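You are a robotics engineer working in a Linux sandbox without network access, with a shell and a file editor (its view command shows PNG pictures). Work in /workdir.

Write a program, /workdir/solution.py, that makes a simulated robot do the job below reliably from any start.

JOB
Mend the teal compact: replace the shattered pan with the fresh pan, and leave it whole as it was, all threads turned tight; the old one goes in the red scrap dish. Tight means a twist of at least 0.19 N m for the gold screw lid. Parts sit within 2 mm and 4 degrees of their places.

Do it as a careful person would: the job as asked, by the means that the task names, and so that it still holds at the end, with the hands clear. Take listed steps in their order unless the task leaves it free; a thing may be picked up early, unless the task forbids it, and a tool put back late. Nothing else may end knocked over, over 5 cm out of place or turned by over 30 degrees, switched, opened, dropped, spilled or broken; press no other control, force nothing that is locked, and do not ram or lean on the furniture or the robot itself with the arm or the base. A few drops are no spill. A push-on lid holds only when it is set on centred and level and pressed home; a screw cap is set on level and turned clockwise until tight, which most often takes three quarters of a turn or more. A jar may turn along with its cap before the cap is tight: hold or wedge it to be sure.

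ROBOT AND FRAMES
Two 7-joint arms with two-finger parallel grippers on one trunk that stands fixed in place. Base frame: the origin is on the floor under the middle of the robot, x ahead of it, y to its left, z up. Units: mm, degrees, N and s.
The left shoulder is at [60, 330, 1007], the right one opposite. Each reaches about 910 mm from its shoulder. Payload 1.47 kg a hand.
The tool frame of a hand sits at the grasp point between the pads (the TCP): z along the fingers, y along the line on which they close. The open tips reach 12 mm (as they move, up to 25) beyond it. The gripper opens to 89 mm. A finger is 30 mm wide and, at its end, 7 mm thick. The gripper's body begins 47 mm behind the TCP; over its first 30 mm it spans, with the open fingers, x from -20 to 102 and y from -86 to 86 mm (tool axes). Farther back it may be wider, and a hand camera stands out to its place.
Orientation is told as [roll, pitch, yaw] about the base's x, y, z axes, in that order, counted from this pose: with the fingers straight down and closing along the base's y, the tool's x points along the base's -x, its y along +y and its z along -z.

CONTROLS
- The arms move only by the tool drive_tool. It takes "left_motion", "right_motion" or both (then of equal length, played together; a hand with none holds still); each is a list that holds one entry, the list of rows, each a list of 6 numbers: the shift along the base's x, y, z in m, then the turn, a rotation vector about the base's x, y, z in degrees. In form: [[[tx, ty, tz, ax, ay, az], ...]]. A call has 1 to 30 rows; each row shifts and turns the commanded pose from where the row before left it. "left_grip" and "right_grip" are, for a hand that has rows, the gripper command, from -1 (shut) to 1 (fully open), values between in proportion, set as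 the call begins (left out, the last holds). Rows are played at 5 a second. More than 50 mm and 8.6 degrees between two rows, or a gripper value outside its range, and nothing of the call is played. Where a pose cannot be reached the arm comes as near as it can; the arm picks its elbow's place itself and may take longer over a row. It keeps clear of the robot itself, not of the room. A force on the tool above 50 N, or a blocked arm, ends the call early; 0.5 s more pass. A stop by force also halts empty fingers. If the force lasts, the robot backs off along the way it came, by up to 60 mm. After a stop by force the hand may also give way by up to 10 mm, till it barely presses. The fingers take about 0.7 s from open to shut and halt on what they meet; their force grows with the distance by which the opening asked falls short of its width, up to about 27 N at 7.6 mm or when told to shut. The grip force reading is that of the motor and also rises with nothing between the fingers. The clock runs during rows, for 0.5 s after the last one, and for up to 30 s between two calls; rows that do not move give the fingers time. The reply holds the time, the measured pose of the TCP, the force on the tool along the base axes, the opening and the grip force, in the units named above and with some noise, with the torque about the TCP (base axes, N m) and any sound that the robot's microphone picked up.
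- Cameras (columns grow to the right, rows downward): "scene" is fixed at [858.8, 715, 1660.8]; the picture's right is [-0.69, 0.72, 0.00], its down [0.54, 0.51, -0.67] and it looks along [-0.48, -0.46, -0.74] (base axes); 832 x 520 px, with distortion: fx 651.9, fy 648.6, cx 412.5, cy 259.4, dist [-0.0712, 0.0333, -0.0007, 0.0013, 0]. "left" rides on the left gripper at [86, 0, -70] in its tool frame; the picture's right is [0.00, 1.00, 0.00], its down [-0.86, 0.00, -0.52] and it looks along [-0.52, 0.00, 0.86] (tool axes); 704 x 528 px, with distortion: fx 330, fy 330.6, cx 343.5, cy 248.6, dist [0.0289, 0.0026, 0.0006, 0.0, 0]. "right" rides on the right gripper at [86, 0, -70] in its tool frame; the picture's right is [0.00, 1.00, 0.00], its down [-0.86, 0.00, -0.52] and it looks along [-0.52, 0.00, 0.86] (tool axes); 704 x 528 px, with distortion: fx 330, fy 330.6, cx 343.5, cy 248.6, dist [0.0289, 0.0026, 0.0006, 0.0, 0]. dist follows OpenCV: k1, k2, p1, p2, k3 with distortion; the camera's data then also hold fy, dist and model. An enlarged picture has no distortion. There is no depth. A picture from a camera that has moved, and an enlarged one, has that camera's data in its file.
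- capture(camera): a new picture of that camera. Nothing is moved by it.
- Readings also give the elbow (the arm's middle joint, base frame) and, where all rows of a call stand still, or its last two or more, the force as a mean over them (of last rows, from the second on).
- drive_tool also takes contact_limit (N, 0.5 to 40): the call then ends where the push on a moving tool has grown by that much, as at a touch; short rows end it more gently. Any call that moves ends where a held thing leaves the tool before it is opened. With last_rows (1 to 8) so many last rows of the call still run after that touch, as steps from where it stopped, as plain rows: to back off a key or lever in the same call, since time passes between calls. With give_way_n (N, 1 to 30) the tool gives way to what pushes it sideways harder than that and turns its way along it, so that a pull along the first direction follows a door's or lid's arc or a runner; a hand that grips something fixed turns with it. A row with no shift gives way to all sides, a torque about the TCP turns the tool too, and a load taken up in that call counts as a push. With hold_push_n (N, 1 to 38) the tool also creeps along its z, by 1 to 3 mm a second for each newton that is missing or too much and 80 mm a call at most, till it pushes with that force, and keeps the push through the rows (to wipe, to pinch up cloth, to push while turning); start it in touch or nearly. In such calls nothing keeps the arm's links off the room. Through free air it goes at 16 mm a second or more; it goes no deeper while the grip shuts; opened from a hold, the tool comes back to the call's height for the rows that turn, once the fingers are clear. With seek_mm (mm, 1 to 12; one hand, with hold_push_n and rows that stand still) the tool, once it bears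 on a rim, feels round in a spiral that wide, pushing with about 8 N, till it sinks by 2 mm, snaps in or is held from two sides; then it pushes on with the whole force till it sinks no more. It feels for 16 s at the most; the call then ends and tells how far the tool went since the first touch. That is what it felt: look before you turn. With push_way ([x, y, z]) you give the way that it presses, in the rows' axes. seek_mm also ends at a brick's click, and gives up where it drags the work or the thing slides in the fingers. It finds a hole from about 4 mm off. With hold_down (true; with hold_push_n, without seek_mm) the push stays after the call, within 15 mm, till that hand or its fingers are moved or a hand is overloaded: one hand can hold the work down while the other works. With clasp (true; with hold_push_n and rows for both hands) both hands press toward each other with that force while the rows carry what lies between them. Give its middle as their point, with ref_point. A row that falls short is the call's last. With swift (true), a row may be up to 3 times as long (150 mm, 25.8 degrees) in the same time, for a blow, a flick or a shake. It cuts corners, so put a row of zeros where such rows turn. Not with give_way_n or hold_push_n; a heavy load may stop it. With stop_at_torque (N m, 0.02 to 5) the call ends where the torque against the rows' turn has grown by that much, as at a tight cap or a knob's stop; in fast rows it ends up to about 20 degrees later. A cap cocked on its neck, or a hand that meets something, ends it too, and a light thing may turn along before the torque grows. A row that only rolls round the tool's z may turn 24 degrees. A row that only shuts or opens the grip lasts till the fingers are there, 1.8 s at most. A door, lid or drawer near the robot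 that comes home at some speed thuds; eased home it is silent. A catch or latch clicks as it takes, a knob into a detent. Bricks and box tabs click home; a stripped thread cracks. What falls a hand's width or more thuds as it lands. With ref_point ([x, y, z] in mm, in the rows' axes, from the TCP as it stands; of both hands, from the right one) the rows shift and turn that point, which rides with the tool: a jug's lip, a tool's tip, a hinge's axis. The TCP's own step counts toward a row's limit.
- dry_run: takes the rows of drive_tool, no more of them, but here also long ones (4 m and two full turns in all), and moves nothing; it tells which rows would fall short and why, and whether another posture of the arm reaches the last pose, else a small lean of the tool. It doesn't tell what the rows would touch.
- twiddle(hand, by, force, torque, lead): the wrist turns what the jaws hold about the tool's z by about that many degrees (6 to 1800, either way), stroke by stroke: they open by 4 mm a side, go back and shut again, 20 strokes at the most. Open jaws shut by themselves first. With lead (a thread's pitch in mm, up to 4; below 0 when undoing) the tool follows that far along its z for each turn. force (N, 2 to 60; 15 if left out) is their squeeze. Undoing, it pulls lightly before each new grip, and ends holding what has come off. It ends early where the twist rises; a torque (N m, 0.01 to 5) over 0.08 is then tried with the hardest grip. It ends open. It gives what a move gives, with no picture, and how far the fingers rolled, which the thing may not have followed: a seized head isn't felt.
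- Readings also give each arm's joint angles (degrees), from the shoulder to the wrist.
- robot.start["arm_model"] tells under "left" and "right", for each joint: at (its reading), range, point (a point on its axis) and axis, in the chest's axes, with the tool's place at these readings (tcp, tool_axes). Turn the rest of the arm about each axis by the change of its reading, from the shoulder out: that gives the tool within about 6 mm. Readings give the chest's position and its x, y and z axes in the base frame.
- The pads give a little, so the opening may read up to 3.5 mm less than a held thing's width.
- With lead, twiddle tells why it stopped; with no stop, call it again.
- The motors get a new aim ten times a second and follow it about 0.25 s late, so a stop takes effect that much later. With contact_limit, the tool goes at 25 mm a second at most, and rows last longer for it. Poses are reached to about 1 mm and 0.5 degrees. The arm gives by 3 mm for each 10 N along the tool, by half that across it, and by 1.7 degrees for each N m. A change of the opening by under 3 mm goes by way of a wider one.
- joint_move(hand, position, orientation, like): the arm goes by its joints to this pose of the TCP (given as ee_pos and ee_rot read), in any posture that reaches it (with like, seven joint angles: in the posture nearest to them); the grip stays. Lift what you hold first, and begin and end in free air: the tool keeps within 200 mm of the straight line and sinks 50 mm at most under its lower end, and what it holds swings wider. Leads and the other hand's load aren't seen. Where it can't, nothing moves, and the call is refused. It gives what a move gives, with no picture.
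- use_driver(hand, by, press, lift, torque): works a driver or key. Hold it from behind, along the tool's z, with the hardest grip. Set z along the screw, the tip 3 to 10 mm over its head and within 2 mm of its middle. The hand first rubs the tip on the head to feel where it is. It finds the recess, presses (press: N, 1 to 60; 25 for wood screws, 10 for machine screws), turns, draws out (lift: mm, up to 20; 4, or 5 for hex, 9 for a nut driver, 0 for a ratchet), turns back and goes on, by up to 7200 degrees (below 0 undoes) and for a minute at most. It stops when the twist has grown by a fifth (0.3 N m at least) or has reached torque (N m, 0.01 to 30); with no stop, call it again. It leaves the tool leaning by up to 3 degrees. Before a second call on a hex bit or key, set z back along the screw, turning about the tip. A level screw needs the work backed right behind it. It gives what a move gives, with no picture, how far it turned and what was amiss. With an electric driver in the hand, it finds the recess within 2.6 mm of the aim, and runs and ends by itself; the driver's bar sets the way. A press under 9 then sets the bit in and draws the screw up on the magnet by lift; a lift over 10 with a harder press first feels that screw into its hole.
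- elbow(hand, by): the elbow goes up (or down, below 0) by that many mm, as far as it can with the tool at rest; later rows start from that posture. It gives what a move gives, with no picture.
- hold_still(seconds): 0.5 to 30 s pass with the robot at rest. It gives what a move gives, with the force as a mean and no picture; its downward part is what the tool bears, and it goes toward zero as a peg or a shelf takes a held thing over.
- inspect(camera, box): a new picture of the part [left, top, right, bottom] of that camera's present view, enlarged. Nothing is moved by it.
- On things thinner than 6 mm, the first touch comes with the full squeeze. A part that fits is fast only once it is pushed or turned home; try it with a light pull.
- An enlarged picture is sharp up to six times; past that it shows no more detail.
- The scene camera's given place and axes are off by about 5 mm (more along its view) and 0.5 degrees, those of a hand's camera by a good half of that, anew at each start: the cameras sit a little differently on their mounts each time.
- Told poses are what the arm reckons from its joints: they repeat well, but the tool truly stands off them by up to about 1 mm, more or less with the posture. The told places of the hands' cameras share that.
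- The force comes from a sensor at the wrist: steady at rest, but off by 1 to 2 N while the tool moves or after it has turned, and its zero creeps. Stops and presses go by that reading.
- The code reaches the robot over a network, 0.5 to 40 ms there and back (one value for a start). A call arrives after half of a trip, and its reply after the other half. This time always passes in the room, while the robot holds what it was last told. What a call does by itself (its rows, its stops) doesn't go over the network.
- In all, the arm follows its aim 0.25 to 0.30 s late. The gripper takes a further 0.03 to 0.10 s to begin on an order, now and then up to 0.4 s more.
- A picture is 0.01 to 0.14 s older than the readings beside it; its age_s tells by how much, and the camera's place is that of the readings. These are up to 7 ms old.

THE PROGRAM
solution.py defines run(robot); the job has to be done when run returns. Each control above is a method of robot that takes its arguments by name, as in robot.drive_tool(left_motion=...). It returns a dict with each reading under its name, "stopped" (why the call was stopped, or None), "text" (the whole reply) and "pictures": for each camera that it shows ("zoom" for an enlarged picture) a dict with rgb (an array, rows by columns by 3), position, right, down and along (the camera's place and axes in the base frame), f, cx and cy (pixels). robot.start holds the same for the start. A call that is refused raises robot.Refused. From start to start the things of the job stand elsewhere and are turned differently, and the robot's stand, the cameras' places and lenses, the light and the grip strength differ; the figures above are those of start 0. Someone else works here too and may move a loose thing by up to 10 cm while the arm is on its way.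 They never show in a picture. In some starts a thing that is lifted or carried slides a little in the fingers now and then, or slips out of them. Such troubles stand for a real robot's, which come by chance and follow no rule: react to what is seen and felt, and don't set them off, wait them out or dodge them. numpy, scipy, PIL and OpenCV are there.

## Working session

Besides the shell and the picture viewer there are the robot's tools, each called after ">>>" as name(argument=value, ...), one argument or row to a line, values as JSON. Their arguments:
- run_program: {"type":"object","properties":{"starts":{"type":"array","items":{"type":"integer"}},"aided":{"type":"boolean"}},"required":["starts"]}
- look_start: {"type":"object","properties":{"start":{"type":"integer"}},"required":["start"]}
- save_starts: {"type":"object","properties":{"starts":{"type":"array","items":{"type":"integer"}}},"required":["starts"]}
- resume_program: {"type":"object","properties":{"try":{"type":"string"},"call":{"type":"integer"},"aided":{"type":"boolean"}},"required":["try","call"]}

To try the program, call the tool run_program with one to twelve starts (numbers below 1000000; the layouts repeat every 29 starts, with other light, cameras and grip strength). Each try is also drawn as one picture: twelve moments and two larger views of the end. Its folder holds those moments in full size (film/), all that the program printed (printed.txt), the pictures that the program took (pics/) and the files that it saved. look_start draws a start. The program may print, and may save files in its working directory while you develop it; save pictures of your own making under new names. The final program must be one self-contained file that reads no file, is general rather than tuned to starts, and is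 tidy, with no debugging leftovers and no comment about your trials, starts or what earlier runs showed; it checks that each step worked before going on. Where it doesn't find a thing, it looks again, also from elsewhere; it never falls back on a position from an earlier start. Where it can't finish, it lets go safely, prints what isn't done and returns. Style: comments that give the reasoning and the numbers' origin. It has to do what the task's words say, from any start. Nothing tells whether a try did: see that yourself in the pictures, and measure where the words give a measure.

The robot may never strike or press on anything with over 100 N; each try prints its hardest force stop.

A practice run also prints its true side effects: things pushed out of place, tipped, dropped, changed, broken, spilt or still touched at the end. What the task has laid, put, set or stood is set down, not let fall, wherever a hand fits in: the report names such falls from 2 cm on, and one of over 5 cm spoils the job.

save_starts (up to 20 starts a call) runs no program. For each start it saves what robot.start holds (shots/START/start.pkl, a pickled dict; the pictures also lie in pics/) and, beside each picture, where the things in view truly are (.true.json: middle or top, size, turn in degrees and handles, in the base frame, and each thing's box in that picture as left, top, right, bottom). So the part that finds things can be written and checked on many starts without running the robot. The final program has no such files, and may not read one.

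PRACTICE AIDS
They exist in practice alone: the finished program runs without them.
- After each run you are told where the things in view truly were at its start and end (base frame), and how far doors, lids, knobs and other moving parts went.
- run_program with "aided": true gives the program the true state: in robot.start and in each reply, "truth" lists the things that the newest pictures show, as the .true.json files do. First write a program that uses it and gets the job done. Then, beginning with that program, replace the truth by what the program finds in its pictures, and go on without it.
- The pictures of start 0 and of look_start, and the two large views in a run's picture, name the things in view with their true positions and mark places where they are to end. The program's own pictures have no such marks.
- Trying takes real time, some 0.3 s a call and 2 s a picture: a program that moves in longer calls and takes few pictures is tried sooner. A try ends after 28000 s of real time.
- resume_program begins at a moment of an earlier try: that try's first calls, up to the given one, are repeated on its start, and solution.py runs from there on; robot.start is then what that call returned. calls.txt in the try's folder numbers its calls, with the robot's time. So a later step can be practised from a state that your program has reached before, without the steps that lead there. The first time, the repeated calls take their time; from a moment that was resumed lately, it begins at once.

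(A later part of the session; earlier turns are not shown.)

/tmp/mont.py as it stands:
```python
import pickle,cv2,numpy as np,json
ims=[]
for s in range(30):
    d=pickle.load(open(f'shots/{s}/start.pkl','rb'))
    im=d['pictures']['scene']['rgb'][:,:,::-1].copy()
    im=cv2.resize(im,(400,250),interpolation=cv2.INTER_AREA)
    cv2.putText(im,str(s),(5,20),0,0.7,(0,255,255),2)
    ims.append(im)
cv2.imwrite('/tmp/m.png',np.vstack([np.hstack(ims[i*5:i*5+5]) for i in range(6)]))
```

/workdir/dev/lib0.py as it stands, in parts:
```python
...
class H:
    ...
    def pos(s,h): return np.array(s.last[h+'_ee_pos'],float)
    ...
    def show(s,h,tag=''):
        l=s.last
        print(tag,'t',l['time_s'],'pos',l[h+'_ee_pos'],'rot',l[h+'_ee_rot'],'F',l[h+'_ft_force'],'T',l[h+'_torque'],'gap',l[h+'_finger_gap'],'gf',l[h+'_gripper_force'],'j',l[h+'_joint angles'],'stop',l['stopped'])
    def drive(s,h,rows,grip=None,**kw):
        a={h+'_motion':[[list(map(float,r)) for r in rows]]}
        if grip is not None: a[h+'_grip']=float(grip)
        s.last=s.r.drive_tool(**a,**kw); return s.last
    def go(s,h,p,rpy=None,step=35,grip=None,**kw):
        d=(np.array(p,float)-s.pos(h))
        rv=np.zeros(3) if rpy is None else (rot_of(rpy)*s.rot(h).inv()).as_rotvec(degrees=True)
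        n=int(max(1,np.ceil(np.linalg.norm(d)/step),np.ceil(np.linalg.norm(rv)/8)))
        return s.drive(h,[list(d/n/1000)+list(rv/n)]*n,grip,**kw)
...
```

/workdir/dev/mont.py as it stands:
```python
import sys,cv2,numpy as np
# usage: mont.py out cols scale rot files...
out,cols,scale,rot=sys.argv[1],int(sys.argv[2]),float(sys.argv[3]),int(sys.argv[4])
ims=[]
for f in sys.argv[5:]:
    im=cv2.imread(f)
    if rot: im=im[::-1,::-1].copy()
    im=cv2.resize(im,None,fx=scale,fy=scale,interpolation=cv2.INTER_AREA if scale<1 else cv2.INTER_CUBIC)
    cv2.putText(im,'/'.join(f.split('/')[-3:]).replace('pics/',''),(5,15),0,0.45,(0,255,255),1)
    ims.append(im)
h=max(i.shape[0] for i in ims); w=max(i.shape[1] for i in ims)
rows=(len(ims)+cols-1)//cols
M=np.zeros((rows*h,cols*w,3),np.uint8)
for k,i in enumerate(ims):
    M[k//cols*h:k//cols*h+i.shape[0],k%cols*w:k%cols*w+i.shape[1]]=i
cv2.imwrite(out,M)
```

>>> resume_program(
  try="runs/008_start4",
  call=60,
  aided=true,
)

```text
start 4: the program ran to its end; ended at 125 s after 32 calls; force stops 0; side effects: none; picture: runs/009_start4/film.png
truly, at the start (base frame, mm): fresh pan middle [628.0, 115.0, 780.0], turned -90.0 degrees; gold screw lid middle [628.0, 0.0, 786.0], turned -90.0 degrees; shattered pan middle [628.0, 0.0, 784.0], turned -90.0 degrees; scrap dish top [616.0, -125.0, 772.0], turned -90.0 degrees; red scrap dish middle [616.0, -125.0, 776.0], turned -90.0 degrees; small work board middle [588.0, 0.0, 767.0], turned -90.0 degrees; teal compact middle [628.0, 0.0, 775.0], turned -90.0 degrees
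truly, at the end (base frame, mm): fresh pan middle [628.0, 115.0, 780.0], turned -90.0 degrees; gold screw lid middle [543.0, 0.0, 775.0], turned 148.0 degrees; shattered pan middle [615.0, -125.0, 777.0], turned -90.0 degrees; scrap dish top [616.0, -125.0, 772.0], turned -90.0 degrees; small work board middle [588.0, 0.0, 767.0], turned -90.0 degrees; teal compact middle [628.0, 0.0, 775.0], turned -90.0 degrees; red scrap dish middle [616.0, -125.0, 776.0], turned -90.0 degrees; peach highlighter pan middle [792.0, -46.0, 771.0], turned -87.0 degrees; copper highlighter pan middle [823.0, -44.0, 771.0], turned -87.0 degrees; sticky note middle [816.0, -116.0, 773.0], its own corners [[778.0, -81.0, 774.0], [781.0, -154.0, 772.0], [854.0, -151.0, 772.0], [851.0, -77.0, 774.0]], 100% lying open; highlighter palette middle [838.0, -44.0, 770.0], turned -87.0 degrees; lipstick cap middle [835.0, 85.0, 775.0], turned 86.0 degrees; ribbed hand towel middle [848.0, 0.0, 763.0], its own corners [[705.0, 173.0, 763.0], [715.0, -176.0, 763.0], [974.0, -188.0, 763.0], [970.0, 183.0, 763.0]], 100% lying open; bronze highlighter pan middle [853.0, -42.0, 771.0], turned -87.0 degrees; silicone applicator brush middle [842.0, 119.0, 769.0], turned 0.0 degrees; palette lid middle [841.0, -108.0, 770.0], turned to 180.0 degrees (shut 0.0, open 180.0)
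truly, parts that move: palette lid turns from 0 (shut) to 180 (open) degrees: 180 at the start, 180 to 180 on the way, 180 at the end
.1, 73.5, 29.9, 63.1, -165.4] stop None
lift t 110.9 pos [629.1, 0.2, 810.5] rot [0.1, 0.1, 0.3] F [0.2, 0.2, -0.3] T [-0.03, 0.03, 0.0] gap 44.0 gf 27.0 j [52.1, 52.2, -34.1, 73.5, 29.9, 63.2, -165.3] stop None
lift t 112.1 pos [628.9, 0.1, 811.7] rot [0.1, 0.1, 0.3] F [0.3, 0.2, -0.4] T [-0.03, 0.03, -0.01] gap 44.0 gf 26.7 j [52.1, 52.1, -34.1, 73.4, 29.8, 63.3, -165.3] stop None
 t 113.0 pos [627.1, 0.1, 829.8] rot [-0.2, -0.3, -0.2] F [0.0, 0.0, -0.3] T [0.0, 0.0, 0.0] gap 44.0 gf 27.1 j [53.8, 50.9, -36.6, 73.5, 30.3, 65.0, -164.9] stop None
    {'name': 'shattered pan', 'centre': [627.0, 0.0, 807.0], 'size': [44.0, 44.0, 10.0], 'yaw': -90.0, 'tilt': 0, 'foot_top_z': [801.0, 812.0]}
    {'name': 'teal compact', 'centre': [628.0, 0.0, 775.0], 'size': [64.0, 64.0, 14.0], 'yaw': -90.0, 'tilt': 0, 'foot_top_z': [768.0, 782.0]}
 t 115.2 pos [616.6, -124.7, 831.1] rot [-0.1, 0.2, -0.1] F [0.0, 0.0, -0.2] T [0.0, -0.01, 0.01] gap 44.0 gf 27.2 j [46.0, 36.5, -31.6, 95.0, 22.3, 55.1, -173.5] stop None
 t 116.7 pos [616.3, -125.0, 801.8] rot [0.0, 0.0, 0.4] F [0.3, 0.1, -0.2] T [-0.02, 0.05, 0.01] gap 44.0 gf 26.5 j [41.2, 37.4, -25.1, 96.5, 19.6, 50.4, -172.4] stop None
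   touch t 118.1 pos [616.1, -125.3, 799.8] rot [0.0, 0.0, 0.4] F [0.0, -0.2, 0.4] T [0.04, -0.01, 0.0] gap 44.0 gf 27.4 j [38.7, 37.0, -22.0, 96.7, 17.2, 49.7, -171.0] stop stopped in row 4 (right hand): the force on the tool changed by as much as was asked; the commanded pose now lies on the row's line, as far along as the tool got
open t 120.6 pos [616.1, -125.0, 798.8] rot [0.0, 0.1, 0.4] F [-0.2, -0.1, 0.1] T [0.03, -0.05, -0.01] gap 57.5 gf 0.0 j [38.6, 37.1, -22.0, 96.7, 17.3, 49.6, -171.0] stop None
 t 121.6 pos [615.7, -126.2, 840.6] rot [0.1, -0.1, -0.2] F [-0.3, -0.2, 0.1] T [0.03, -0.05, 0.0] gap 57.5 gf 0.0 j [38.9, 33.0, -22.6, 95.8, 15.0, 54.2, -169.1] stop None
    {'name': 'shattered pan', 'centre': [615.0, -125.0, 777.0], 'size': [44.0, 44.0, 10.0], 'yaw': -90.0, 'tilt': 0, 'foot_top_z': [772.0, 782.0]}
    {'name': 'teal compact', 'centre': [628.0, 0.0, 775.0], 'size': [64.0, 64.0, 14.0], 'yaw': -90.0, 'tilt': 0, 'foot_top_z': [768.0, 782.0]}
 t 123.0 pos [628.0, 0.6, 839.6] rot [-0.1, -0.1, -0.2] F [0.4, -0.1, 0.2] T [0.02, 0.04, 0.0] gap 88.5 gf 0.1 j [43.1, 46.0, -19.5, 73.4, 15.5, 63.0, -157.6] stop None
 t 124.5 pos [568.2, 0.1, 834.3] rot [0.3, -25.0, 0.0] F [0.0, 0.1, -0.1] T [0.0, 0.01, -0.02] gap 88.5 gf 0.0 j [68.8, 29.8, -34.7, 115.5, 2.0, 19.6, -141.1] stop None
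```

```bash
cd /workdir; D=$(ls -d runs/* | tail -1); cat $D/printed.txt; P=$D/pics; ls $P; python3 dev/mont.py /tmp/m.png 3 0.9 1 $(ls $P/*.png | grep -v /000_)
```

```text
 t 94.4 pos [543.4, 0.5, 828.2] rot [0.1, -0.3, 0.2] F [0.2, 0.0, 0.2] T [0.0, 0.04, 0.01] gap 56.5 gf 26.2 j [68.8, 38.6, -42.0, 97.5, 30.4, 55.5, -164.8] stop None
 t 95.1 pos [544.0, -0.3, 797.9] rot [0.1, 0.3, 0.1] F [0.1, -0.4, -0.1] T [0.08, 0.04, 0.01] gap 56.5 gf 25.9 j [68.0, 42.1, -41.1, 97.5, 33.5, 53.5, -166.6] stop None
   touch t 97.7 pos [543.4, -0.4, 789.8] rot [0.0, 0.3, 0.1] F [0.4, 0.3, 0.3] T [-0.03, 0.02, 0.0] gap 56.5 gf 26.4 j [67.6, 42.7, -40.4, 97.7, 33.8, 52.6, -166.7] stop stopped in row 10 (right hand): the force on the tool changed by as much as was asked; the commanded pose now lies on the row's line, as far along as the tool got
open t 99.5 pos [543.4, -0.4, 789.9] rot [0.0, 0.3, 0.1] F [0.2, 0.1, 0.2] T [-0.02, 0.02, 0.0] gap 71.2 gf 0.1 j [67.6, 42.7, -40.4, 97.7, 33.8, 52.7, -166.7] stop None
 t 100.4 pos [542.2, 0.8, 839.7] rot [-0.2, -0.1, -0.2] F [0.3, 0.4, 0.0] T [-0.02, 0.06, -0.01] gap 71.2 gf 0.0 j [69.1, 37.6, -42.5, 96.9, 29.2, 57.1, -163.5] stop None
 t 101.7 pos [568.8, -1.5, 835.4] rot [0.2, -25.1, -0.1] F [0.1, -0.1, -0.5] T [-0.01, -0.01, -0.02] gap 71.2 gf 0.0 j [83.1, 37.0, -49.4, 114.5, 27.2, 22.2, -159.0] stop None
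    {'name': 'gold screw lid', 'centre': [543.0, 0.0, 775.0], 'size': [57.0, 57.0, 14.0], 'yaw': 148.0, 'tilt': 0, 'foot_top_z': [768.0, 782.0]}
    {'name': 'teal compact', 'centre': [628.0, 0.0, 775.0], 'size': [64.0, 64.0, 14.0], 'yaw': -90.0, 'tilt': 0, 'foot_top_z': [768.0, 782.0]}
 t 103.3 pos [627.2, 0.9, 835.2] rot [0.1, 0.0, -0.1] F [0.0, 0.1, 0.0] T [-0.02, 0.0, 0.0] gap 58.0 gf 0.2 j [53.0, 50.4, -35.7, 72.9, 29.7, 65.8, -164.6] stop None
 t 104.5 pos [628.5, 0.8, 806.7] rot [0.1, 0.1, 0.3] F [-0.4, 0.5, -0.2] T [-0.05, -0.05, 0.01] gap 58.0 gf 0.0 j [52.3, 52.4, -34.1, 73.7, 30.2, 62.7, -165.3] stop None
grip t 106.3 pos [629.0, 0.0, 806.9] rot [0.1, 0.1, 0.3] F [0.2, 0.0, 0.0] T [0.0, 0.01, 0.0] gap 44.0 gf 26.9 j [52.2, 52.5, -34.1, 73.6, 30.1, 62.8, -165.4] stop None
lift t 107.5 pos [629.0, 0.2, 807.8] rot [0.1, 0.1, 0.3] F [0.1, -0.1, -0.1] T [0.02, 0.02, 0.0] gap 44.0 gf 26.7 j [52.1, 52.4, -34.1, 73.6, 30.0, 62.9, -165.4] stop None
lift t 108.7 pos [629.2, 0.1, 808.9] rot [0.1, 0.1, 0.3] F [0.1, 0.0, -0.2] T [-0.01, 0.02, 0.0] gap 44.0 gf 26.8 j [52.1, 52.3, -34.1, 73.5, 30.0, 63.0, -165.4] stop None
lift t 109.8 pos [628.9, 0.0, 809.8] rot [0.1, 0.1, 0.3] F [0.1, 0.1, -0.2] T [0.0, 0.02, 0.0] gap 44.0 gf 27.0 j [52.1, 52.2, -34.1, 73.5, 29.9, 63.1, -165.4] stop None
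lift t 110.9 pos [629.1, 0.2, 810.5] rot [0.1, 0.1, 0.3] F [0.2, 0.2, -0.3] T [-0.03, 0.03, 0.0] gap 44.0 gf 27.0 j [52.1, 52.2, -34.1, 73.5, 29.9, 63.2, -165.3] stop None
lift t 112.1 pos [628.9, 0.1, 811.7] rot [0.1, 0.1, 0.3] F [0.3, 0.2, -0.4] T [-0.03, 0.03, -0.01] gap 44.0 gf 26.7 j [52.1, 52.1, -34.1, 73.4, 29.8, 63.3, -165.3] stop None
 t 113.0 pos [627.1, 0.1, 829.8] rot [-0.2, -0.3, -0.2] F [0.0, 0.0, -0.3] T [0.0, 0.0, 0.0] gap 44.0 gf 27.1 j [53.8, 50.9, -36.6, 73.5, 30.3, 65.0, -164.9] stop None
    {'name': 'shattered pan', 'centre': [627.0, 0.0, 807.0], 'size': [44.0, 44.0, 10.0], 'yaw': -90.0, 'tilt': 0, 'foot_top_z': [801.0, 812.0]}
    {'name': 'teal compact', 'centre': [628.0, 0.0, 775.0], 'size': [64.0, 64.0, 14.0], 'yaw': -90.0, 'tilt': 0, 'foot_top_z': [768.0, 782.0]}
 t 115.2 pos [616.6, -124.7, 831.1] rot [-0.1, 0.2, -0.1] F [0.0, 0.0, -0.2] T [0.0, -0.01, 0.01] gap 44.0 gf 27.2 j [46.0, 36.5, -31.6, 95.0, 22.3, 55.1, -173.5] stop None
 t 116.7 pos [616.3, -125.0, 801.8] rot [0.0, 0.0, 0.4] F [0.3, 0.1, -0.2] T [-0.02, 0.05, 0.01] gap 44.0 gf 26.5 j [41.2, 37.4, -25.1, 96.5, 19.6, 50.4, -172.4] stop None
   touch t 118.1 pos [616.1, -125.3, 799.8] rot [0.0, 0.0, 0.4] F [0.0, -0.2, 0.4] T [0.04, -0.01, 0.0] gap 44.0 gf 27.4 j [38.7, 37.0, -22.0, 96.7, 17.2, 49.7, -171.0] stop stopped in row 4 (right hand): the force on the tool changed by as much as was asked; the commanded pose now lies on the row's line, as far along as the tool got
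open t 120.6 pos [616.1, -125.0, 798.8] rot [0.0, 0.1, 0.4] F [-0.2, -0.1, 0.1] T [0.03, -0.05, -0.01] gap 57.5 gf 0.0 j [38.6, 37.1, -22.0, 96.7, 17.3, 49.6, -171.0] stop None
 t 121.6 pos [615.7, -126.2, 840.6] rot [0.1, -0.1, -0.2] F [-0.3, -0.2, 0.1] T [0.03, -0.05, 0.0] gap 57.5 gf 0.0 j [38.9, 33.0, -22.6, 95.8, 15.0, 54.2, -169.1] stop None
    {'name': 'shattered pan', 'centre': [615.0, -125.0, 777.0], 'size': [44.0, 44.0, 10.0], 'yaw': -90.0, 'tilt': 0, 'foot_top_z': [772.0, 782.0]}
    {'name': 'teal compact', 'centre': [628.0, 0.0, 775.0], 'size': [64.0, 64.0, 14.0], 'yaw': -90.0, 'tilt': 0, 'foot_top_z': [768.0, 782.0]}
 t 123.0 pos [628.0, 0.6, 839.6] rot [-0.1, -0.1, -0.2] F [0.4, -0.1, 0.2] T [0.02, 0.04, 0.0] gap 88.5 gf 0.1 j [43.1, 46.0, -19.5, 73.4, 15.5, 63.0, -157.6] stop None
 t 124.5 pos [568.2, 0.1, 834.3] rot [0.3, -25.0, 0.0] F [0.0, 0.1, -0.1] T [0.0, 0.01, -0.02] gap 88.5 gf 0.0 j [68.8, 29.8, -34.7, 115.5, 2.0, 19.6, -141.1] stop None
085_right.json
085_right.png
086_zoom.json
086_zoom.png
088_right.json
088_right.png
090_right.json
090_right.png
093_right.json
093_right.png
101_right.json
101_right.png
108_right.json
108_right.png
110_right.json
110_right.png
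111_zoom.json
111_zoom.png
114_zoom.json
114_zoom.png
```

View /tmp/m.png

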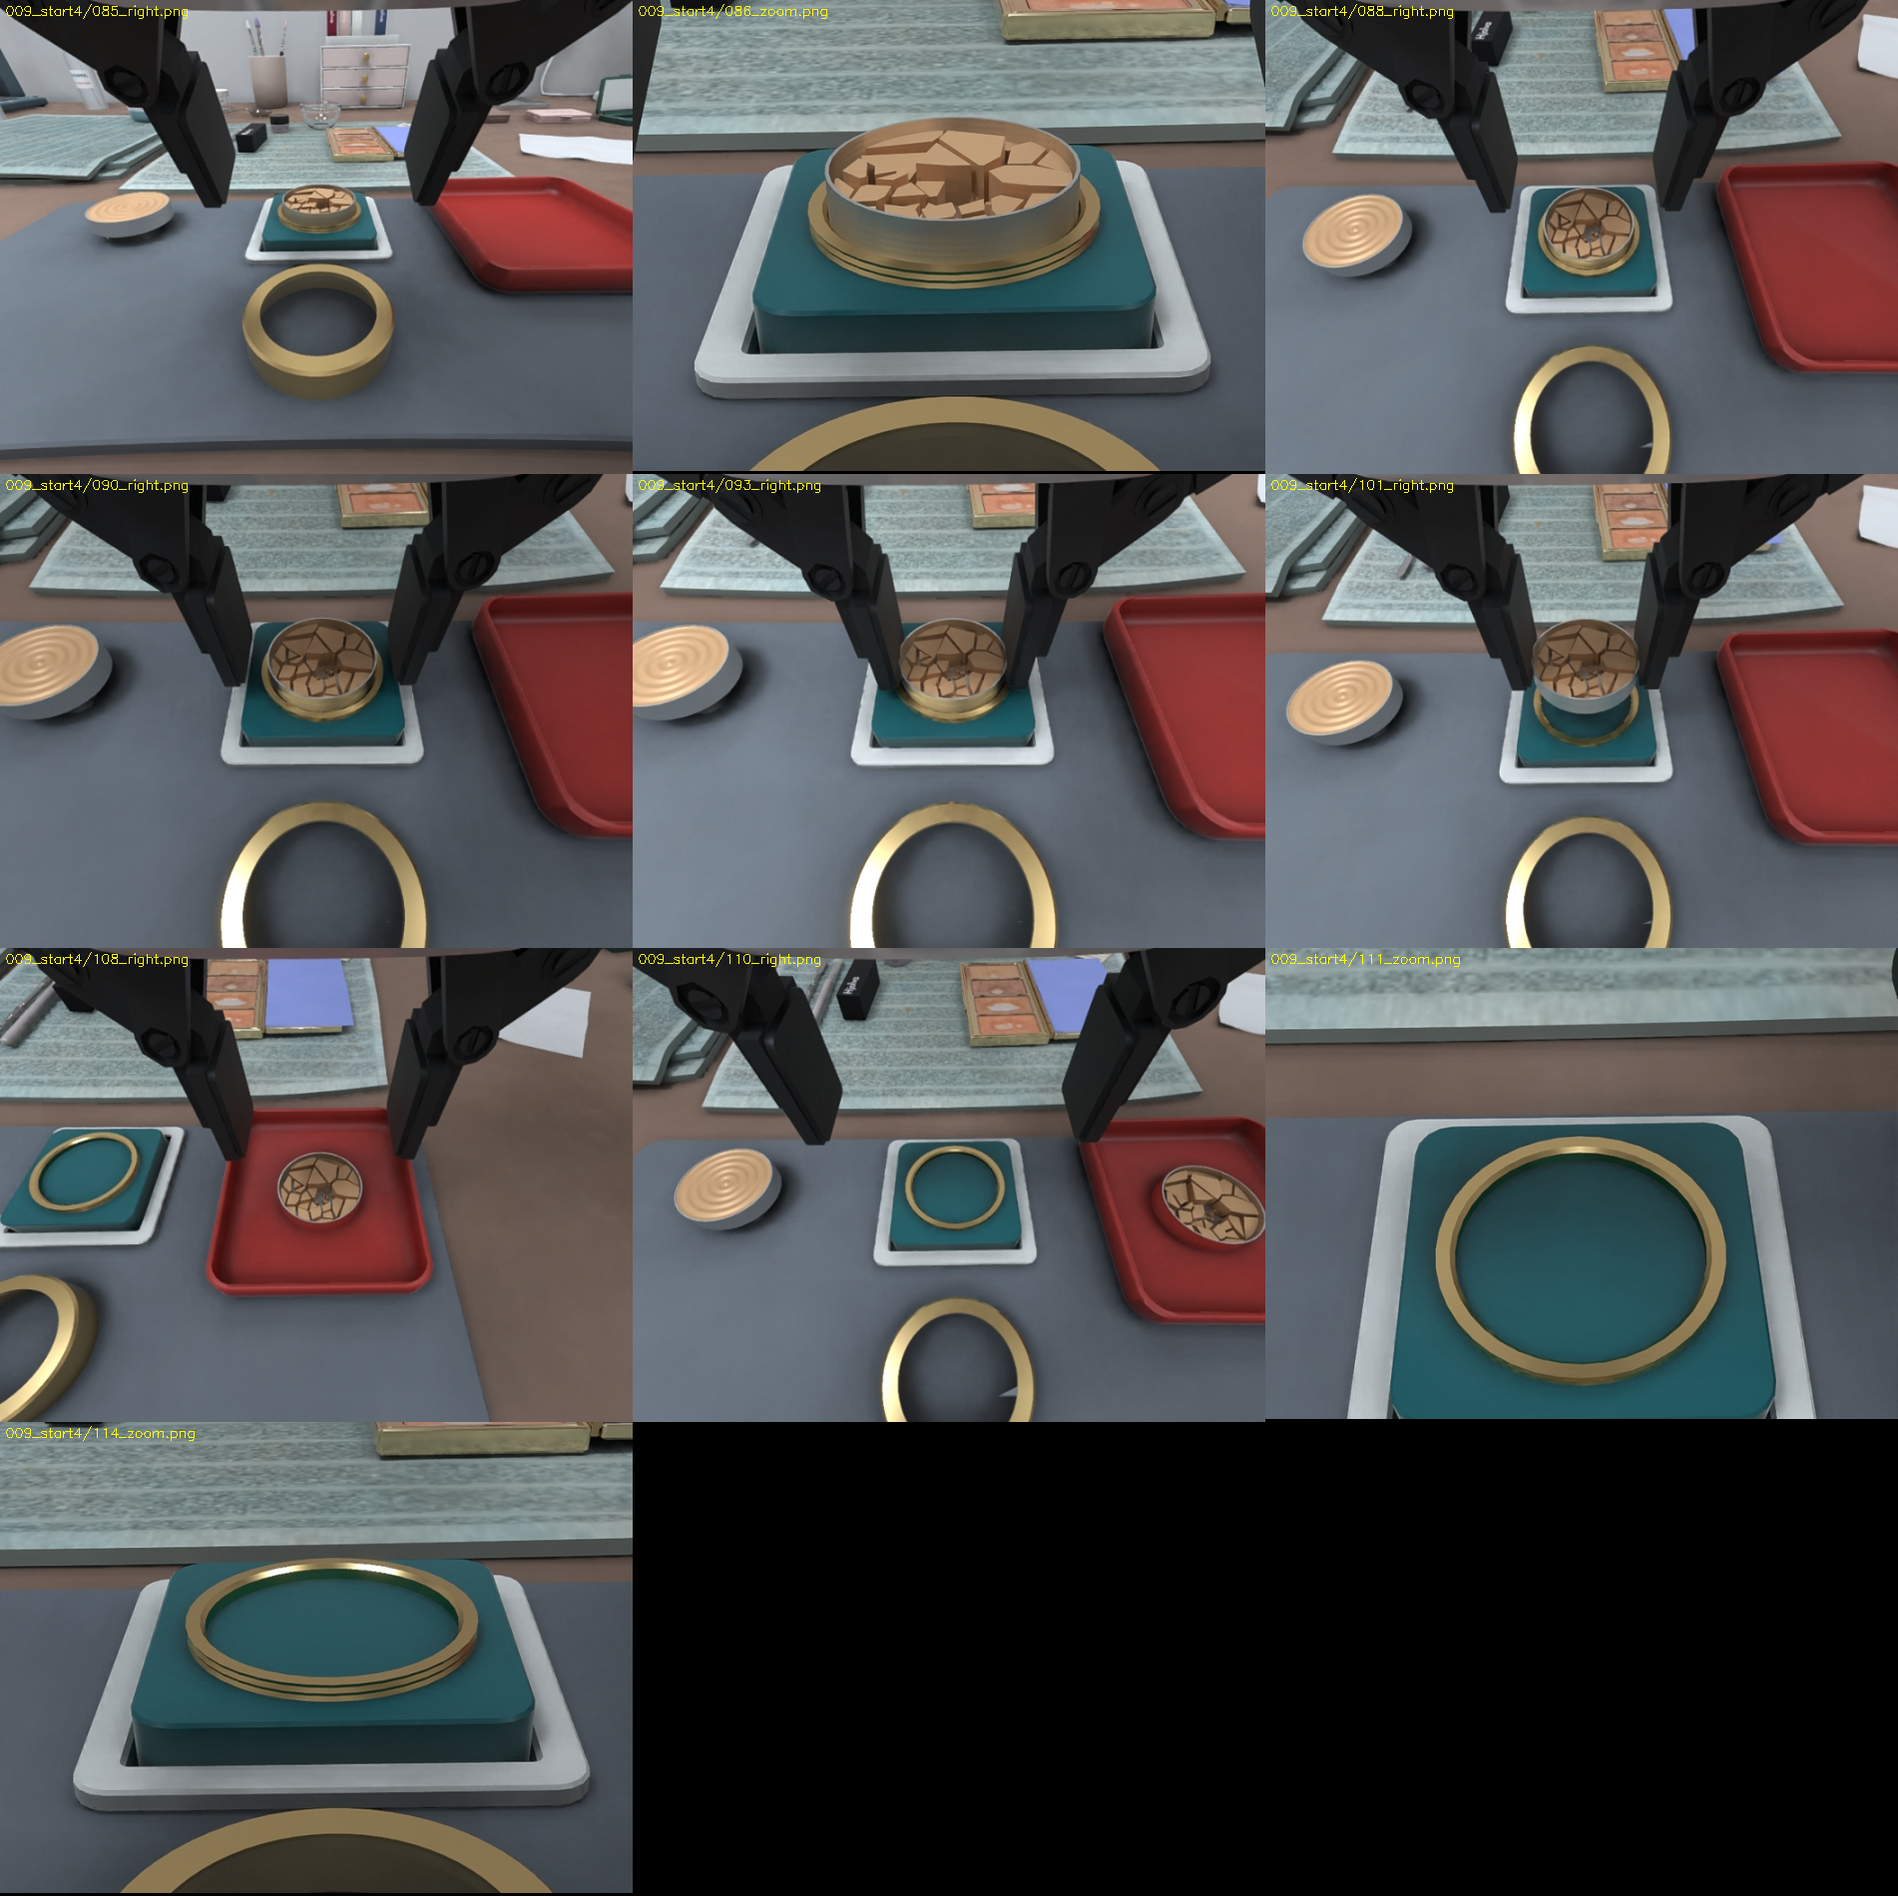

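```bash
cd /workdir; tail -5 runs/009_start4/calls.txt; cat dev/lib0.py > solution.py; cat >> solution.py <<'E'
np.set_printoptions(suppress=True,precision=2)
def tr(r,*names):
    for t in r['truth']:
        if t['name'] in names: print('   ',t)
def run(robot):
    h=H(robot); a='right'
    c=np.array([628,0,775.])
    h.go(a,[628,115,835],[0,0,0],grip=0.3); h.show(a)
    h.go(a,[628,115,803],[0,0,0],step=10); h.show(a)
    h.drive(a,[[0]*6]*5,grip=-1); h.show(a,'grip')
    h.go(a,[628,115,825],[0,0,0],step=10); h.show(a)
    h.go(a,[628,0,825],[0,0,0]); h.show(a)
    r=robot.capture(camera=a); tr(r,'fresh pan','teal compact')
    for dx,dy in [(3,0),(2,0),(1,0),(0,0),(-1,0),(-2,0),(-3,0),(0,3),(0,2),(0,1),(0,-1),(0,-2),(0,-3),(0,0)]:
        h.go(a,[628+dx,dy,814],[0,0,0]); p=h.pos(a)
        h.drive(a,[[0,0,-0.001,0,0,0]]*12,contact_limit=2); print(dx,dy,p,h.pos(a),h.last[a+'_ft_force'],h.last[a+'_ee_rot'])
        if (dx,dy)!=(0,0): h.drive(a,[[0,0,0.005,0,0,0]])
    r=robot.capture(camera=a); tr(r,'fresh pan','teal compact')
    h.drive(a,[[0]*6]*3,grip=0.3); h.show(a,'open')
    h.go(a,[628,0,835],[0,0,0],grip=0.6); h.show(a)
    r=robot.capture(camera=a); tr(r,'fresh pan','teal compact')
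    h.go(a,[543,0,835],[0,0,0],grip=0.6); h.show(a)
    h.go(a,[543,0,793],[0,0,0],step=10); h.show(a)
    h.drive(a,[[0]*6]*5,grip=-1); h.show(a,'grip')
    h.go(a,[543,0,825],[0,0,0],step=10); h.show(a)
    h.go(a,[628,0,825],[0,0,0]); h.show(a)
    r=robot.capture(camera=a); tr(r,'gold screw lid','teal compact')
    h.drive(a,[[0,0,-0.001,0,0,0]]*25,contact_limit=2); h.show(a,'touch')
    r=robot.capture(camera=a); tr(r,'gold screw lid','teal compact')
    h.drive(a,[[0,0,-0.001,0,0,0]]+[[0]*6]*2); h.show(a,'press')
    ang=0
    for i in range(15):
        h.drive(a,[[0,0,-0.0025*5/360,0,0,-5]]*4+[[0]*6]*3,stop_at_torque=0.1); ang+=20
        print(ang,h.pos(a),h.last[a+'_ft_force'],h.last[a+'_torque'],h.last['stopped'],[k for k in h.last if 'sound' in k or 'hear' in k])
        if h.last['stopped']: break
    r=robot.capture(camera=a); tr(r,'gold screw lid','teal compact','fresh pan')
E
```

```text
88 123.0 s drive_tool
89 123.0 s capture
90 123.0 s inspect
91 124.5 s drive_tool
92 124.6 s inspect
```

>>> resume_program(
  try="runs/009_start4",
  call=88,
  aided=true,
)

```text
start 4: the program ran to its end; ended at 222 s after 75 calls; force stops 0; side effects: compact screw lid is still touched; picture: runs/010_start4/film.png
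truly, at the start (base frame, mm): fresh pan middle [628.0, 115.0, 780.0], turned -90.0 degrees; gold screw lid middle [628.0, 0.0, 786.0], turned -90.0 degrees; shattered pan middle [628.0, 0.0, 784.0], turned -90.0 degrees; scrap dish top [616.0, -125.0, 772.0], turned -90.0 degrees; red scrap dish middle [616.0, -125.0, 776.0], turned -90.0 degrees; small work board middle [588.0, 0.0, 767.0], turned -90.0 degrees; teal compact middle [628.0, 0.0, 775.0], turned -90.0 degrees
truly, at the end (base frame, mm): fresh pan middle [628.0, 0.0, 785.0], turned -93.0 degrees; gold screw lid middle [628.0, 0.0, 787.0], turned -151.0 degrees; shattered pan middle [615.0, -126.0, 777.0], turned -90.0 degrees; scrap dish top [616.0, -125.0, 772.0], turned -90.0 degrees; teal compact middle [628.0, 0.0, 776.0], turned -91.0 degrees; small work board middle [588.0, 0.0, 767.0], turned -90.0 degrees; red scrap dish middle [616.0, -125.0, 776.0], turned -90.0 degrees; peach highlighter pan middle [792.0, -46.0, 771.0], turned -87.0 degrees; copper highlighter pan middle [823.0, -44.0, 771.0], turned -87.0 degrees; highlighter palette middle [838.0, -44.0, 770.0], turned -87.0 degrees; ribbed hand towel middle [848.0, 0.0, 763.0], its own corners [[705.0, 173.0, 763.0], [715.0, -176.0, 763.0], [974.0, -188.0, 763.0], [970.0, 183.0, 763.0]], 100% lying open; sticky note middle [816.0, -116.0, 773.0], its own corners [[778.0, -81.0, 774.0], [781.0, -154.0, 772.0], [854.0, -151.0, 772.0], [851.0, -77.0, 774.0]], 100% lying open; lipstick cap middle [835.0, 85.0, 775.0], turned 86.0 degrees; bronze highlighter pan middle [853.0, -42.0, 771.0], turned -87.0 degrees; silicone applicator brush middle [842.0, 119.0, 769.0], turned 0.0 degrees; palette lid middle [841.0, -108.0, 770.0], turned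 to 180.0 degrees (shut 0.0, open 180.0)
truly, parts that move: palette lid turns from 0 (shut) to 180 (open) degrees: 180 at the start, 180 to 180 on the way, 180 at the end
tre': [627.0, 1.0, 807.0], 'size': [57.0, 57.0, 14.0], 'yaw': 149.0, 'tilt': 0, 'foot_top_z': [800.0, 814.0]}
    {'name': 'teal compact', 'centre': [628.0, 0.0, 775.0], 'size': [64.0, 64.0, 14.0], 'yaw': -90.0, 'tilt': 0, 'foot_top_z': [768.0, 782.0]}
touch t 190.1 pos [628.2, 0.2, 807.0] rot [0.0, 0.1, -0.2] F [0.5, 0.0, 0.6] T [-0.02, 0.03, 0.0] gap 56.5 gf 27.1 j [30.6, 46.9, -0.8, 75.0, 0.8, 58.2, -150.1] stop stopped in row 21 (right hand): the force on the tool changed by as much as was asked; the commanded pose now lies on the row's line, as far along as the tool got
    {'name': 'gold screw lid', 'centre': [628.0, 0.0, 788.0], 'size': [57.0, 57.0, 14.0], 'yaw': 149.0, 'tilt': 0, 'foot_top_z': [782.0, 795.0]}
    {'name': 'teal compact', 'centre': [628.0, 0.0, 775.0], 'size': [64.0, 64.0, 14.0], 'yaw': -90.0, 'tilt': 0, 'foot_top_z': [768.0, 782.0]}
press t 191.2 pos [628.2, 0.2, 806.9] rot [0.0, 0.1, -0.2] F [0.2, 0.0, 2.3] T [-0.07, 0.06, 0.0] gap 56.5 gf 26.9 j [30.7, 47.0, -0.8, 74.9, 0.7, 58.3, -150.1] stop None
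20 [628.3  -0.1 806.7] [0.4, -0.4, 2.6] [0.01, 0.04, 0.02] None []
40 [628.2  -0.1 806.6] [1.8, -0.3, 2.6] [-0.05, 0.01, 0.02] None []
60 [628.4   0.1 806.5] [-0.9, -2.1, 0.8] [-0.05, 0.08, 0.03] None []
80 [628.5  -0.2 806.3] [-0.1, -0.4, -0.4] [0.01, -0.02, 0.02] None []
100 [628.5  -0.1 806.3] [-0.3, -0.6, -0.1] [0.03, 0.0, 0.0] None []
120 [628.2  -0.  806.3] [-2.3, -2.1, 0.5] [-0.03, 0.02, 0.06] None []
140 [628.    0.1 806.1] [-2.5, -1.9, 0.7] [-0.03, 0.06, 0.04] None []
160 [627.6   0.2 805.9] [-0.5, -0.5, -0.2] [0.02, -0.02, 0.01] None []
180 [627.8   0.1 805.8] [-2.6, -1.2, 0.7] [0.02, 0.09, 0.04] None []
200 [627.8   0.2 805.7] [-2.3, 0.6, 0.2] [0.05, 0.07, 0.03] None []
220 [627.8   0.4 805.6] [-2.8, 1.1, 0.2] [0.01, 0.06, 0.05] None []
240 [628.    0.6 805.6] [-2.3, 1.1, 0.0] [0.01, 0.06, 0.03] None []
260 [628.1   0.6 805.7] [-2.4, 0.9, -0.1] [0.06, 0.05, 0.04] None []
280 [628.5   0.9 805.4] [-0.3, 0.4, -0.6] [0.01, 0.0, 0.0] None []
300 [628.7   0.8 805. ] [0.3, 0.0, -0.4] [0.02, 0.04, 0.02] None []
    {'name': 'fresh pan', 'centre': [628.0, 0.0, 785.0], 'size': [44.0, 44.0, 10.0], 'yaw': -93.0, 'tilt': 0, 'foot_top_z': [779.0, 790.0]}
    {'name': 'gold screw lid', 'centre': [628.0, 0.0, 787.0], 'size': [57.0, 57.0, 14.0], 'yaw': -151.0, 'tilt': 0, 'foot_top_z': [780.0, 794.0]}
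    {'name': 'teal compact', 'centre': [628.0, 0.0, 776.0], 'size': [64.0, 64.0, 14.0], 'yaw': -91.0, 'tilt': 0, 'foot_top_z': [768.0, 783.0]}
```

```bash
cd /workdir; D=$(ls -d runs/* | tail -1); cat $D/printed.txt | cut -c1-200 | head -50
```

```text
 t 124.3 pos [626.3, 115.4, 834.9] rot [-0.1, -0.1, 0.2] F [-0.3, 0.2, -0.2] T [-0.01, -0.04, 0.02] gap 57.5 gf 0.1 j [41.0, 73.7, -14.5, 22.5, 13.9, 84.4, -144.7] stop None
 t 125.7 pos [628.1, 116.0, 803.6] rot [-0.1, 0.1, 0.3] F [0.0, 0.3, 0.4] T [-0.02, 0.0, 0.0] gap 57.5 gf 0.1 j [40.0, 74.0, -7.8, 26.7, 7.6, 79.7, -143.8] stop None
grip t 127.6 pos [628.7, 115.6, 803.9] rot [-0.1, 0.0, 0.2] F [-0.2, 0.1, 0.1] T [0.0, -0.03, 0.0] gap 44.0 gf 27.3 j [39.9, 74.3, -7.8, 26.2, 7.6, 79.8, -143.8] stop None
 t 128.8 pos [628.5, 114.6, 823.8] rot [0.3, 0.3, -0.3] F [-0.1, -0.1, -0.4] T [0.03, -0.02, 0.0] gap 44.0 gf 26.4 j [39.3, 74.6, -7.4, 22.3, 7.6, 83.3, -143.3] stop None
 t 130.2 pos [627.5, 1.2, 825.4] rot [0.0, 0.0, 0.3] F [0.1, 0.3, 0.4] T [-0.04, 0.02, 0.01] gap 44.0 gf 26.3 j [33.6, 45.5, -4.9, 74.4, 4.0, 60.3, -152.1] stop None
    {'name': 'fresh pan', 'centre': [627.0, 1.0, 801.0], 'size': [44.0, 44.0, 10.0], 'yaw': -92.0, 'tilt': 0, 'foot_top_z': [796.0, 806.0]}
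    {'name': 'teal compact', 'centre': [628.0, 0.0, 775.0], 'size': [64.0, 64.0, 14.0], 'yaw': -90.0, 'tilt': 0, 'foot_top_z': [768.0, 782.0]}
3 0 [631.9   0.1 814.9] [631.5  -0.2 811.3] [0.0, 0.2, 0.4] [-0.1, -0.1, -0.2]
2 0 [630.1   0.3 813.8] [630.1   0.3 810.6] [0.0, 0.0, -0.2] [-0.2, 0.0, 0.2]
1 0 [628.6  -0.1 814.5] [628.8  -0.1 808.5] [0.1, 0.1, 0.0] [-0.1, -0.1, -0.3]
0 0 [628.1   0.1 814.5] [628.5   0.3 808.2] [0.0, 0.4, 0.4] [0.1, 0.3, 0.2]
-1 0 [627.6  -0.5 814.6] [627.8  -0.1 808.5] [0.5, -0.1, 0.5] [-0.1, 0.0, 0.3]
-2 0 [625.6  -0.1 813.4] [625.5  -0.3 811.3] [-0.2, 0.1, 0.1] [0.3, -0.3, -0.3]
-3 0 [625.1  -0.8 813.8] [625.3  -0.6 811.2] [0.0, -0.2, 0.1] [-0.2, 0.0, -0.3]
0 3 [628.    3.2 814. ] [628.2   3.2 811.4] [0.0, 0.2, 0.6] [0.1, 0.4, 0.3]
0 2 [628.    1.6 814.6] [628.6   1.  810.6] [-0.2, -0.3, 0.5] [0.2, -0.2, -0.2]
0 1 [627.5   0.8 814.1] [628.    0.2 808.9] [0.1, -0.1, -0.3] [-0.2, 0.0, 0.3]
0 -1 [627.8  -1.7 814.5] [628.   -0.7 809.9] [0.4, 1.0, 0.4] [-0.2, 0.0, -0.2]
0 -2 [628.1  -2.5 813.9] [628.5  -1.4 809.9] [0.1, 0.3, 0.1] [0.2, -0.2, 0.2]
0 -3 [628.3  -3.3 814.7] [628.3  -3.3 811.4] [0.2, 0.0, 0.2] [-0.2, 0.0, -0.2]
0 0 [628.1   0.9 815.2] [628.5   0.1 808.4] [0.0, -0.1, 0.7] [0.2, -0.3, 0.2]
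    {'name': 'fresh pan', 'centre': [628.0, 0.0, 784.0], 'size': [44.0, 44.0, 10.0], 'yaw': -92.0, 'tilt': 0, 'foot_top_z': [779.0, 789.0]}
    {'name': 'teal compact', 'centre': [628.0, 0.0, 775.0], 'size': [64.0, 64.0, 14.0], 'yaw': -90.0, 'tilt': 0, 'foot_top_z': [768.0, 782.0]}
open t 176.9 pos [628.5, 0.1, 808.4] rot [0.2, -0.3, 0.2] F [0.0, -0.2, 0.2] T [0.02, 0.0, 0.0] gap 57.5 gf 0.1 j [31.7, 46.5, -2.3, 75.6, 2.0, 57.6, -151.2] stop None
 t 178.1 pos [627.8, -0.3, 835.4] rot [0.0, 0.3, -0.3] F [0.1, 0.0, 0.0] T [0.01, 0.01, -0.01] gap 71.5 gf 0.1 j [31.5, 44.8, -2.0, 73.7, 1.8, 61.8, -150.6] stop None
    {'name': 'fresh pan', 'centre': [628.0, 0.0, 784.0], 'size': [44.0, 44.0, 10.0], 'yaw': -92.0, 'tilt': 0, 'foot_top_z': [779.0, 789.0]}
    {'name': 'teal compact', 'centre': [628.0, 0.0, 775.0], 'size': [64.0, 64.0, 14.0], 'yaw': -90.0, 'tilt': 0, 'foot_top_z': [768.0, 782.0]}
 t 179.4 pos [542.9, -0.2, 834.6] rot [0.1, 0.1, 0.2] F [0.2, -0.2, 0.3] T [0.04, 0.03, 0.0] gap 71.5 gf 0.0 j [34.7, 30.2, -0.5, 98.3, 0.5, 51.6, -146.2] stop None
 t 181.0 pos [543.4, 0.4, 792.6] rot [0.1, 0.2, 0.2] F [-0.1, -0.1, -0.1] T [0.01, 0.0, -0.01] gap 71.5 gf 0.0 j [34.3, 34.3, 0.1, 99.3, 0.2, 46.6, -146.0] stop None
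grip t 182.7 pos [542.9, 0.4, 793.3] rot [-0.2, -0.2, 0.2] F [-0.1, -0.1, 0.0] T [0.02, 0.01, 0.0] gap 56.5 gf 27.2 j [34.6, 34.1, -0.2, 99.6, -0.3, 46.3, -145.5] stop None
 t 184.1 pos [542.9, -0.6, 824.7] rot [0.1, 0.2, -0.3] F [-0.1, 0.1, -0.2] T [-0.01, 0.0, -0.01] gap 56.5 gf 26.8 j [35.6, 31.1, -1.5, 98.6, 1.2, 50.4, -146.2] stop None
 t 185.2 pos [627.8, 0.8, 825.6] rot [0.2, 0.1, -0.1] F [0.0, 0.3, 0.0] T [-0.06, 0.03, 0.0] gap 56.5 gf 26.4 j [30.8, 45.4, -0.9, 74.4, 1.0, 60.2, -150.3] stop None
    {'name': 'gold screw lid', 'centre': [627.0, 1.0, 807.0], 'size': [57.0, 57.0, 14.0], 'yaw': 149.0, 'tilt': 0, 'foot_top_z': [800.0, 814.0]}
    {'name': 'teal compact', 'centre': [628.0, 0.0, 775.0], 'size': [64.0, 64.0, 14.0], 'yaw': -90.0, 'tilt': 0, 'foot_top_z': [768.0, 782.0]}
touch t 190.1 pos [628.2, 0.2, 807.0] rot [0.0, 0.1, -0.2] F [0.5, 0.0, 0.6] T [-0.02, 0.03, 0.0] gap 56.5 gf 27.1 j [30.6, 46.9, -0.8, 75.0, 0.8, 58.2, -150.1] stop stopped in row 21 (right hand): th
    {'name': 'gold screw lid', 'centre': [628.0, 0.0, 788.0], 'size': [57.0, 57.0, 14.0], 'yaw': 149.0, 'tilt': 0, 'foot_top_z': [782.0, 795.0]}
    {'name': 'teal compact', 'centre': [628.0, 0.0, 775.0], 'size': [64.0, 64.0, 14.0], 'yaw': -90.0, 'tilt': 0, 'foot_top_z': [768.0, 782.0]}
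press t 191.2 pos [628.2, 0.2, 806.9] rot [0.0, 0.1, -0.2] F [0.2, 0.0, 2.3] T [-0.07, 0.06, 0.0] gap 56.5 gf 26.9 j [30.7, 47.0, -0.8, 74.9, 0.7, 58.3, -150.1] stop None
20 [628.3  -0.1 806.7] [0.4, -0.4, 2.6] [0.01, 0.04, 0.02] None []
40 [628.2  -0.1 806.6] [1.8, -0.3, 2.6] [-0.05, 0.01, 0.02] None []
60 [628.4   0.1 806.5] [-0.9, -2.1, 0.8] [-0.05, 0.08, 0.03] None []
80 [628.5  -0.2 806.3] [-0.1, -0.4, -0.4] [0.01, -0.02, 0.02] None []
100 [628.5  -0.1 806.3] [-0.3, -0.6, -0.1] [0.03, 0.0, 0.0] None []
120 [628.2  -0.  806.3] [-2.3, -2.1, 0.5] [-0.03, 0.02, 0.06] None []
140 [628.    0.1 806.1] [-2.5, -1.9, 0.7] [-0.03, 0.06, 0.04] None []
160 [627.6   0.2 805.9] [-0.5, -0.5, -0.2] [0.02, -0.02, 0.01] None []
180 [627.8   0.1 805.8] [-2.6, -1.2, 0.7] [0.02, 0.09, 0.04] None []
200 [627.8   0.2 805.7] [-2.3, 0.6, 0.2] [0.05, 0.07, 0.03] None []
220 [627.8   0.4 805.6] [-2.8, 1.1, 0.2] [0.01, 0.06, 0.05] None []
240 [628.    0.6 805.6] [-2.3, 1.1, 0.0] [0.01, 0.06, 0.03] None []
```

```bash
cd /workdir; tail -2 runs/010_start4/calls.txt; cat dev/lib0.py > solution.py; cat >> solution.py <<'E'
np.set_printoptions(suppress=True,precision=2)
def tr(r,*names):
    for t in r['truth']:
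        if t['name'] in names: print('   ',t)
def run(robot):
    h=H(robot); a='right'
    h.drive(a,[[0,0,-0.002,0,0,0]]+[[0]*6]*2); h.show(a,'press')
    h.drive(a,[[0]*6]*3,grip=0.6); h.show(a,'open')
    h.drive(a,[[0,0,0.0003,0,0,20]]*9); h.show(a,'back')
    h.drive(a,[[0]*6]*5,grip=-1); h.show(a,'grip')
    h.drive(a,[[0]*6]*3,hold_push_n=5); h.show(a,'push'); print(h.last['text'])
    ang=0
    for i in range(40):
        h.drive(a,[[0,0,0,0,0,-2]]*2+[[0]*6]*1,hold_push_n=5); ang+=4
        print(ang,h.pos(a),h.last[a+'_ee_rot'],h.last[a+'_ft_force'],h.last[a+'_torque'],h.last['stopped'],[k for k in h.last if 'sound' in k or 'hear' in k])
        if h.last[a+'_torque'][2]>0.33: break
    r=robot.capture(camera=a); tr(r,'gold screw lid','teal compact','fresh pan')
    h.drive(a,[[0]*6]*3,grip=0.6); h.show(a,'open')
    h.drive(a,[[0,0,0.02,0,0,0]]*4); h.show(a,'up')
    r=robot.capture(camera=a); tr(r,'gold screw lid','teal compact','fresh pan')
E
```

```text
162 222.0 s drive_tool
163 222.0 s capture
```

>>> resume_program(
  try="runs/010_start4",
  call=162,
  aided=true,
)

```text
start 4: the program ran to its end; ended at 254 s after 25 calls; force stops 0; side effects: none; picture: runs/011_start4/film.png
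truly, at the start (base frame, mm): fresh pan middle [628.0, 115.0, 780.0], turned -90.0 degrees; gold screw lid middle [628.0, 0.0, 786.0], turned -90.0 degrees; shattered pan middle [628.0, 0.0, 784.0], turned -90.0 degrees; scrap dish top [616.0, -125.0, 772.0], turned -90.0 degrees; red scrap dish middle [616.0, -125.0, 776.0], turned -90.0 degrees; small work board middle [588.0, 0.0, 767.0], turned -90.0 degrees; teal compact middle [628.0, 0.0, 775.0], turned -90.0 degrees
truly, at the end (base frame, mm): fresh pan middle [628.0, 0.0, 784.0], turned -91.0 degrees; gold screw lid middle [629.0, 0.0, 786.0], turned 148.0 degrees; shattered pan middle [616.0, -125.0, 777.0], turned -90.0 degrees; scrap dish top [617.0, -125.0, 772.0], turned -90.0 degrees; teal compact middle [629.0, 0.0, 775.0], turned -91.0 degrees; small work board middle [589.0, 0.0, 767.0], turned -90.0 degrees; red scrap dish middle [617.0, -125.0, 776.0], turned -90.0 degrees; peach highlighter pan middle [792.0, -46.0, 771.0], turned -87.0 degrees; copper highlighter pan middle [823.0, -44.0, 771.0], turned -87.0 degrees; highlighter palette middle [838.0, -44.0, 770.0], turned -87.0 degrees; sticky note middle [816.0, -116.0, 773.0], its own corners [[778.0, -81.0, 774.0], [781.0, -154.0, 772.0], [854.0, -151.0, 772.0], [851.0, -77.0, 774.0]], 100% lying open; lipstick cap middle [835.0, 85.0, 775.0], turned 86.0 degrees; ribbed hand towel middle [848.0, 0.0, 763.0], its own corners [[705.0, 173.0, 763.0], [715.0, -176.0, 763.0], [974.0, -188.0, 763.0], [970.0, 183.0, 763.0]], 100% lying open; bronze highlighter pan middle [853.0, -42.0, 771.0], turned -87.0 degrees; silicone applicator brush middle [842.0, 119.0, 769.0], turned 0.0 degrees; palette lid middle [841.0, -108.0, 770.0], turned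 to 180.0 degrees (shut 0.0, open 180.0)
truly, parts that move: palette lid turns from 0 (shut) to 180 (open) degrees: 180 at the start, 180 to 180 on the way, 180 at the end
-0.1, -127.8] [-3.2, -2.2, 6.2] [-0.03, 0.13, 0.05] None []
12 [628.5   0.3 806.2] [-0.2, -0.1, -132.0] [-3.0, -1.4, 4.9] [-0.03, 0.09, 0.05] None []
16 [628.5   0.4 806.2] [-0.2, -0.1, -136.0] [-2.9, -1.6, 4.8] [0.02, 0.07, 0.04] None []
20 [628.6   0.4 806.1] [-0.2, -0.1, -139.7] [-2.7, -2.1, 5.3] [-0.02, 0.09, 0.04] None []
24 [628.6   0.5 806.1] [-0.2, -0.1, -143.6] [-2.7, -2.2, 5.1] [-0.02, 0.09, 0.05] None []
28 [628.8   0.5 806.3] [-0.2, -0.1, -147.7] [-2.9, -1.4, 5.2] [-0.02, 0.11, 0.04] None []
32 [628.9   0.6 806.3] [-0.2, -0.1, -151.9] [-2.8, -1.6, 5.3] [-0.01, 0.08, 0.06] None []
36 [628.9   0.6 806.2] [-0.2, -0.1, -155.8] [-3.0, -2.0, 5.0] [0.0, 0.06, 0.09] None []
40 [628.9   0.7 806.2] [-0.2, -0.1, -159.6] [-2.8, -1.7, 5.0] [0.0, 0.07, 0.15] None []
44 [628.9   0.7 806.2] [-0.2, 0.0, -163.4] [-2.8, -1.9, 4.9] [-0.02, 0.05, 0.18] None []
48 [628.8   0.6 806.2] [-0.2, -0.1, -167.3] [-2.5, -2.1, 4.4] [-0.02, 0.07, 0.22] None []
52 [628.8   0.5 806.1] [-0.2, -0.1, -171.3] [-2.9, -1.8, 4.8] [-0.01, 0.06, 0.26] None []
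56 [628.7   0.5 806.1] [-0.2, -0.1, -175.4] [-3.2, -2.2, 6.4] [0.01, 0.12, 0.33] None []
60 [628.6   0.4 806.1] [-0.2, 0.0, -179.4] [-2.4, -2.2, 4.8] [0.0, 0.07, 0.3] None []
64 [629.3   0.4 805.9] [0.0, 0.2, 177.0] [-0.1, -2.0, 4.3] [-0.03, 0.07, 0.58] None []
    {'name': 'fresh pan', 'centre': [628.0, 0.0, 784.0], 'size': [44.0, 44.0, 10.0], 'yaw': -91.0, 'tilt': 0, 'foot_top_z': [779.0, 789.0]}
    {'name': 'gold screw lid', 'centre': [629.0, 0.0, 786.0], 'size': [57.0, 57.0, 14.0], 'yaw': 148.0, 'tilt': 0, 'foot_top_z': [779.0, 793.0]}
    {'name': 'teal compact', 'centre': [629.0, 0.0, 775.0], 'size': [64.0, 64.0, 14.0], 'yaw': -91.0, 'tilt': 0, 'foot_top_z': [768.0, 782.0]}
open t 252.7 pos [629.3, 0.4, 806.0] rot [0.0, 0.2, 177.1] F [0.1, 0.0, 0.1] T [0.01, 0.02, 0.0] gap 71.5 gf 0.0 j [50.9, 51.7, -31.7, 74.0, 27.7, 61.7, 18.9] stop None
up t 254.1 pos [628.0, 0.2, 883.6] rot [0.0, 0.3, 176.1] F [0.3, -0.1, -0.1] T [0.01, 0.04, 0.0] gap 71.5 gf 0.1 j [50.8, 46.2, -33.0, 70.1, 24.6, 70.2, 21.9] stop None
    {'name': 'fresh pan', 'centre': [628.0, 0.0, 784.0], 'size': [44.0, 44.0, 10.0], 'yaw': -91.0, 'tilt': 0, 'foot_top_z': [779.0, 789.0]}
    {'name': 'gold screw lid', 'centre': [629.0, 0.0, 786.0], 'size': [57.0, 57.0, 14.0], 'yaw': 148.0, 'tilt': 0, 'foot_top_z': [779.0, 793.0]}
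    {'name': 'teal compact', 'centre': [629.0, 0.0, 775.0], 'size': [64.0, 64.0, 14.0], 'yaw': -91.0, 'tilt': 0, 'foot_top_z': [768.0, 782.0]}
```

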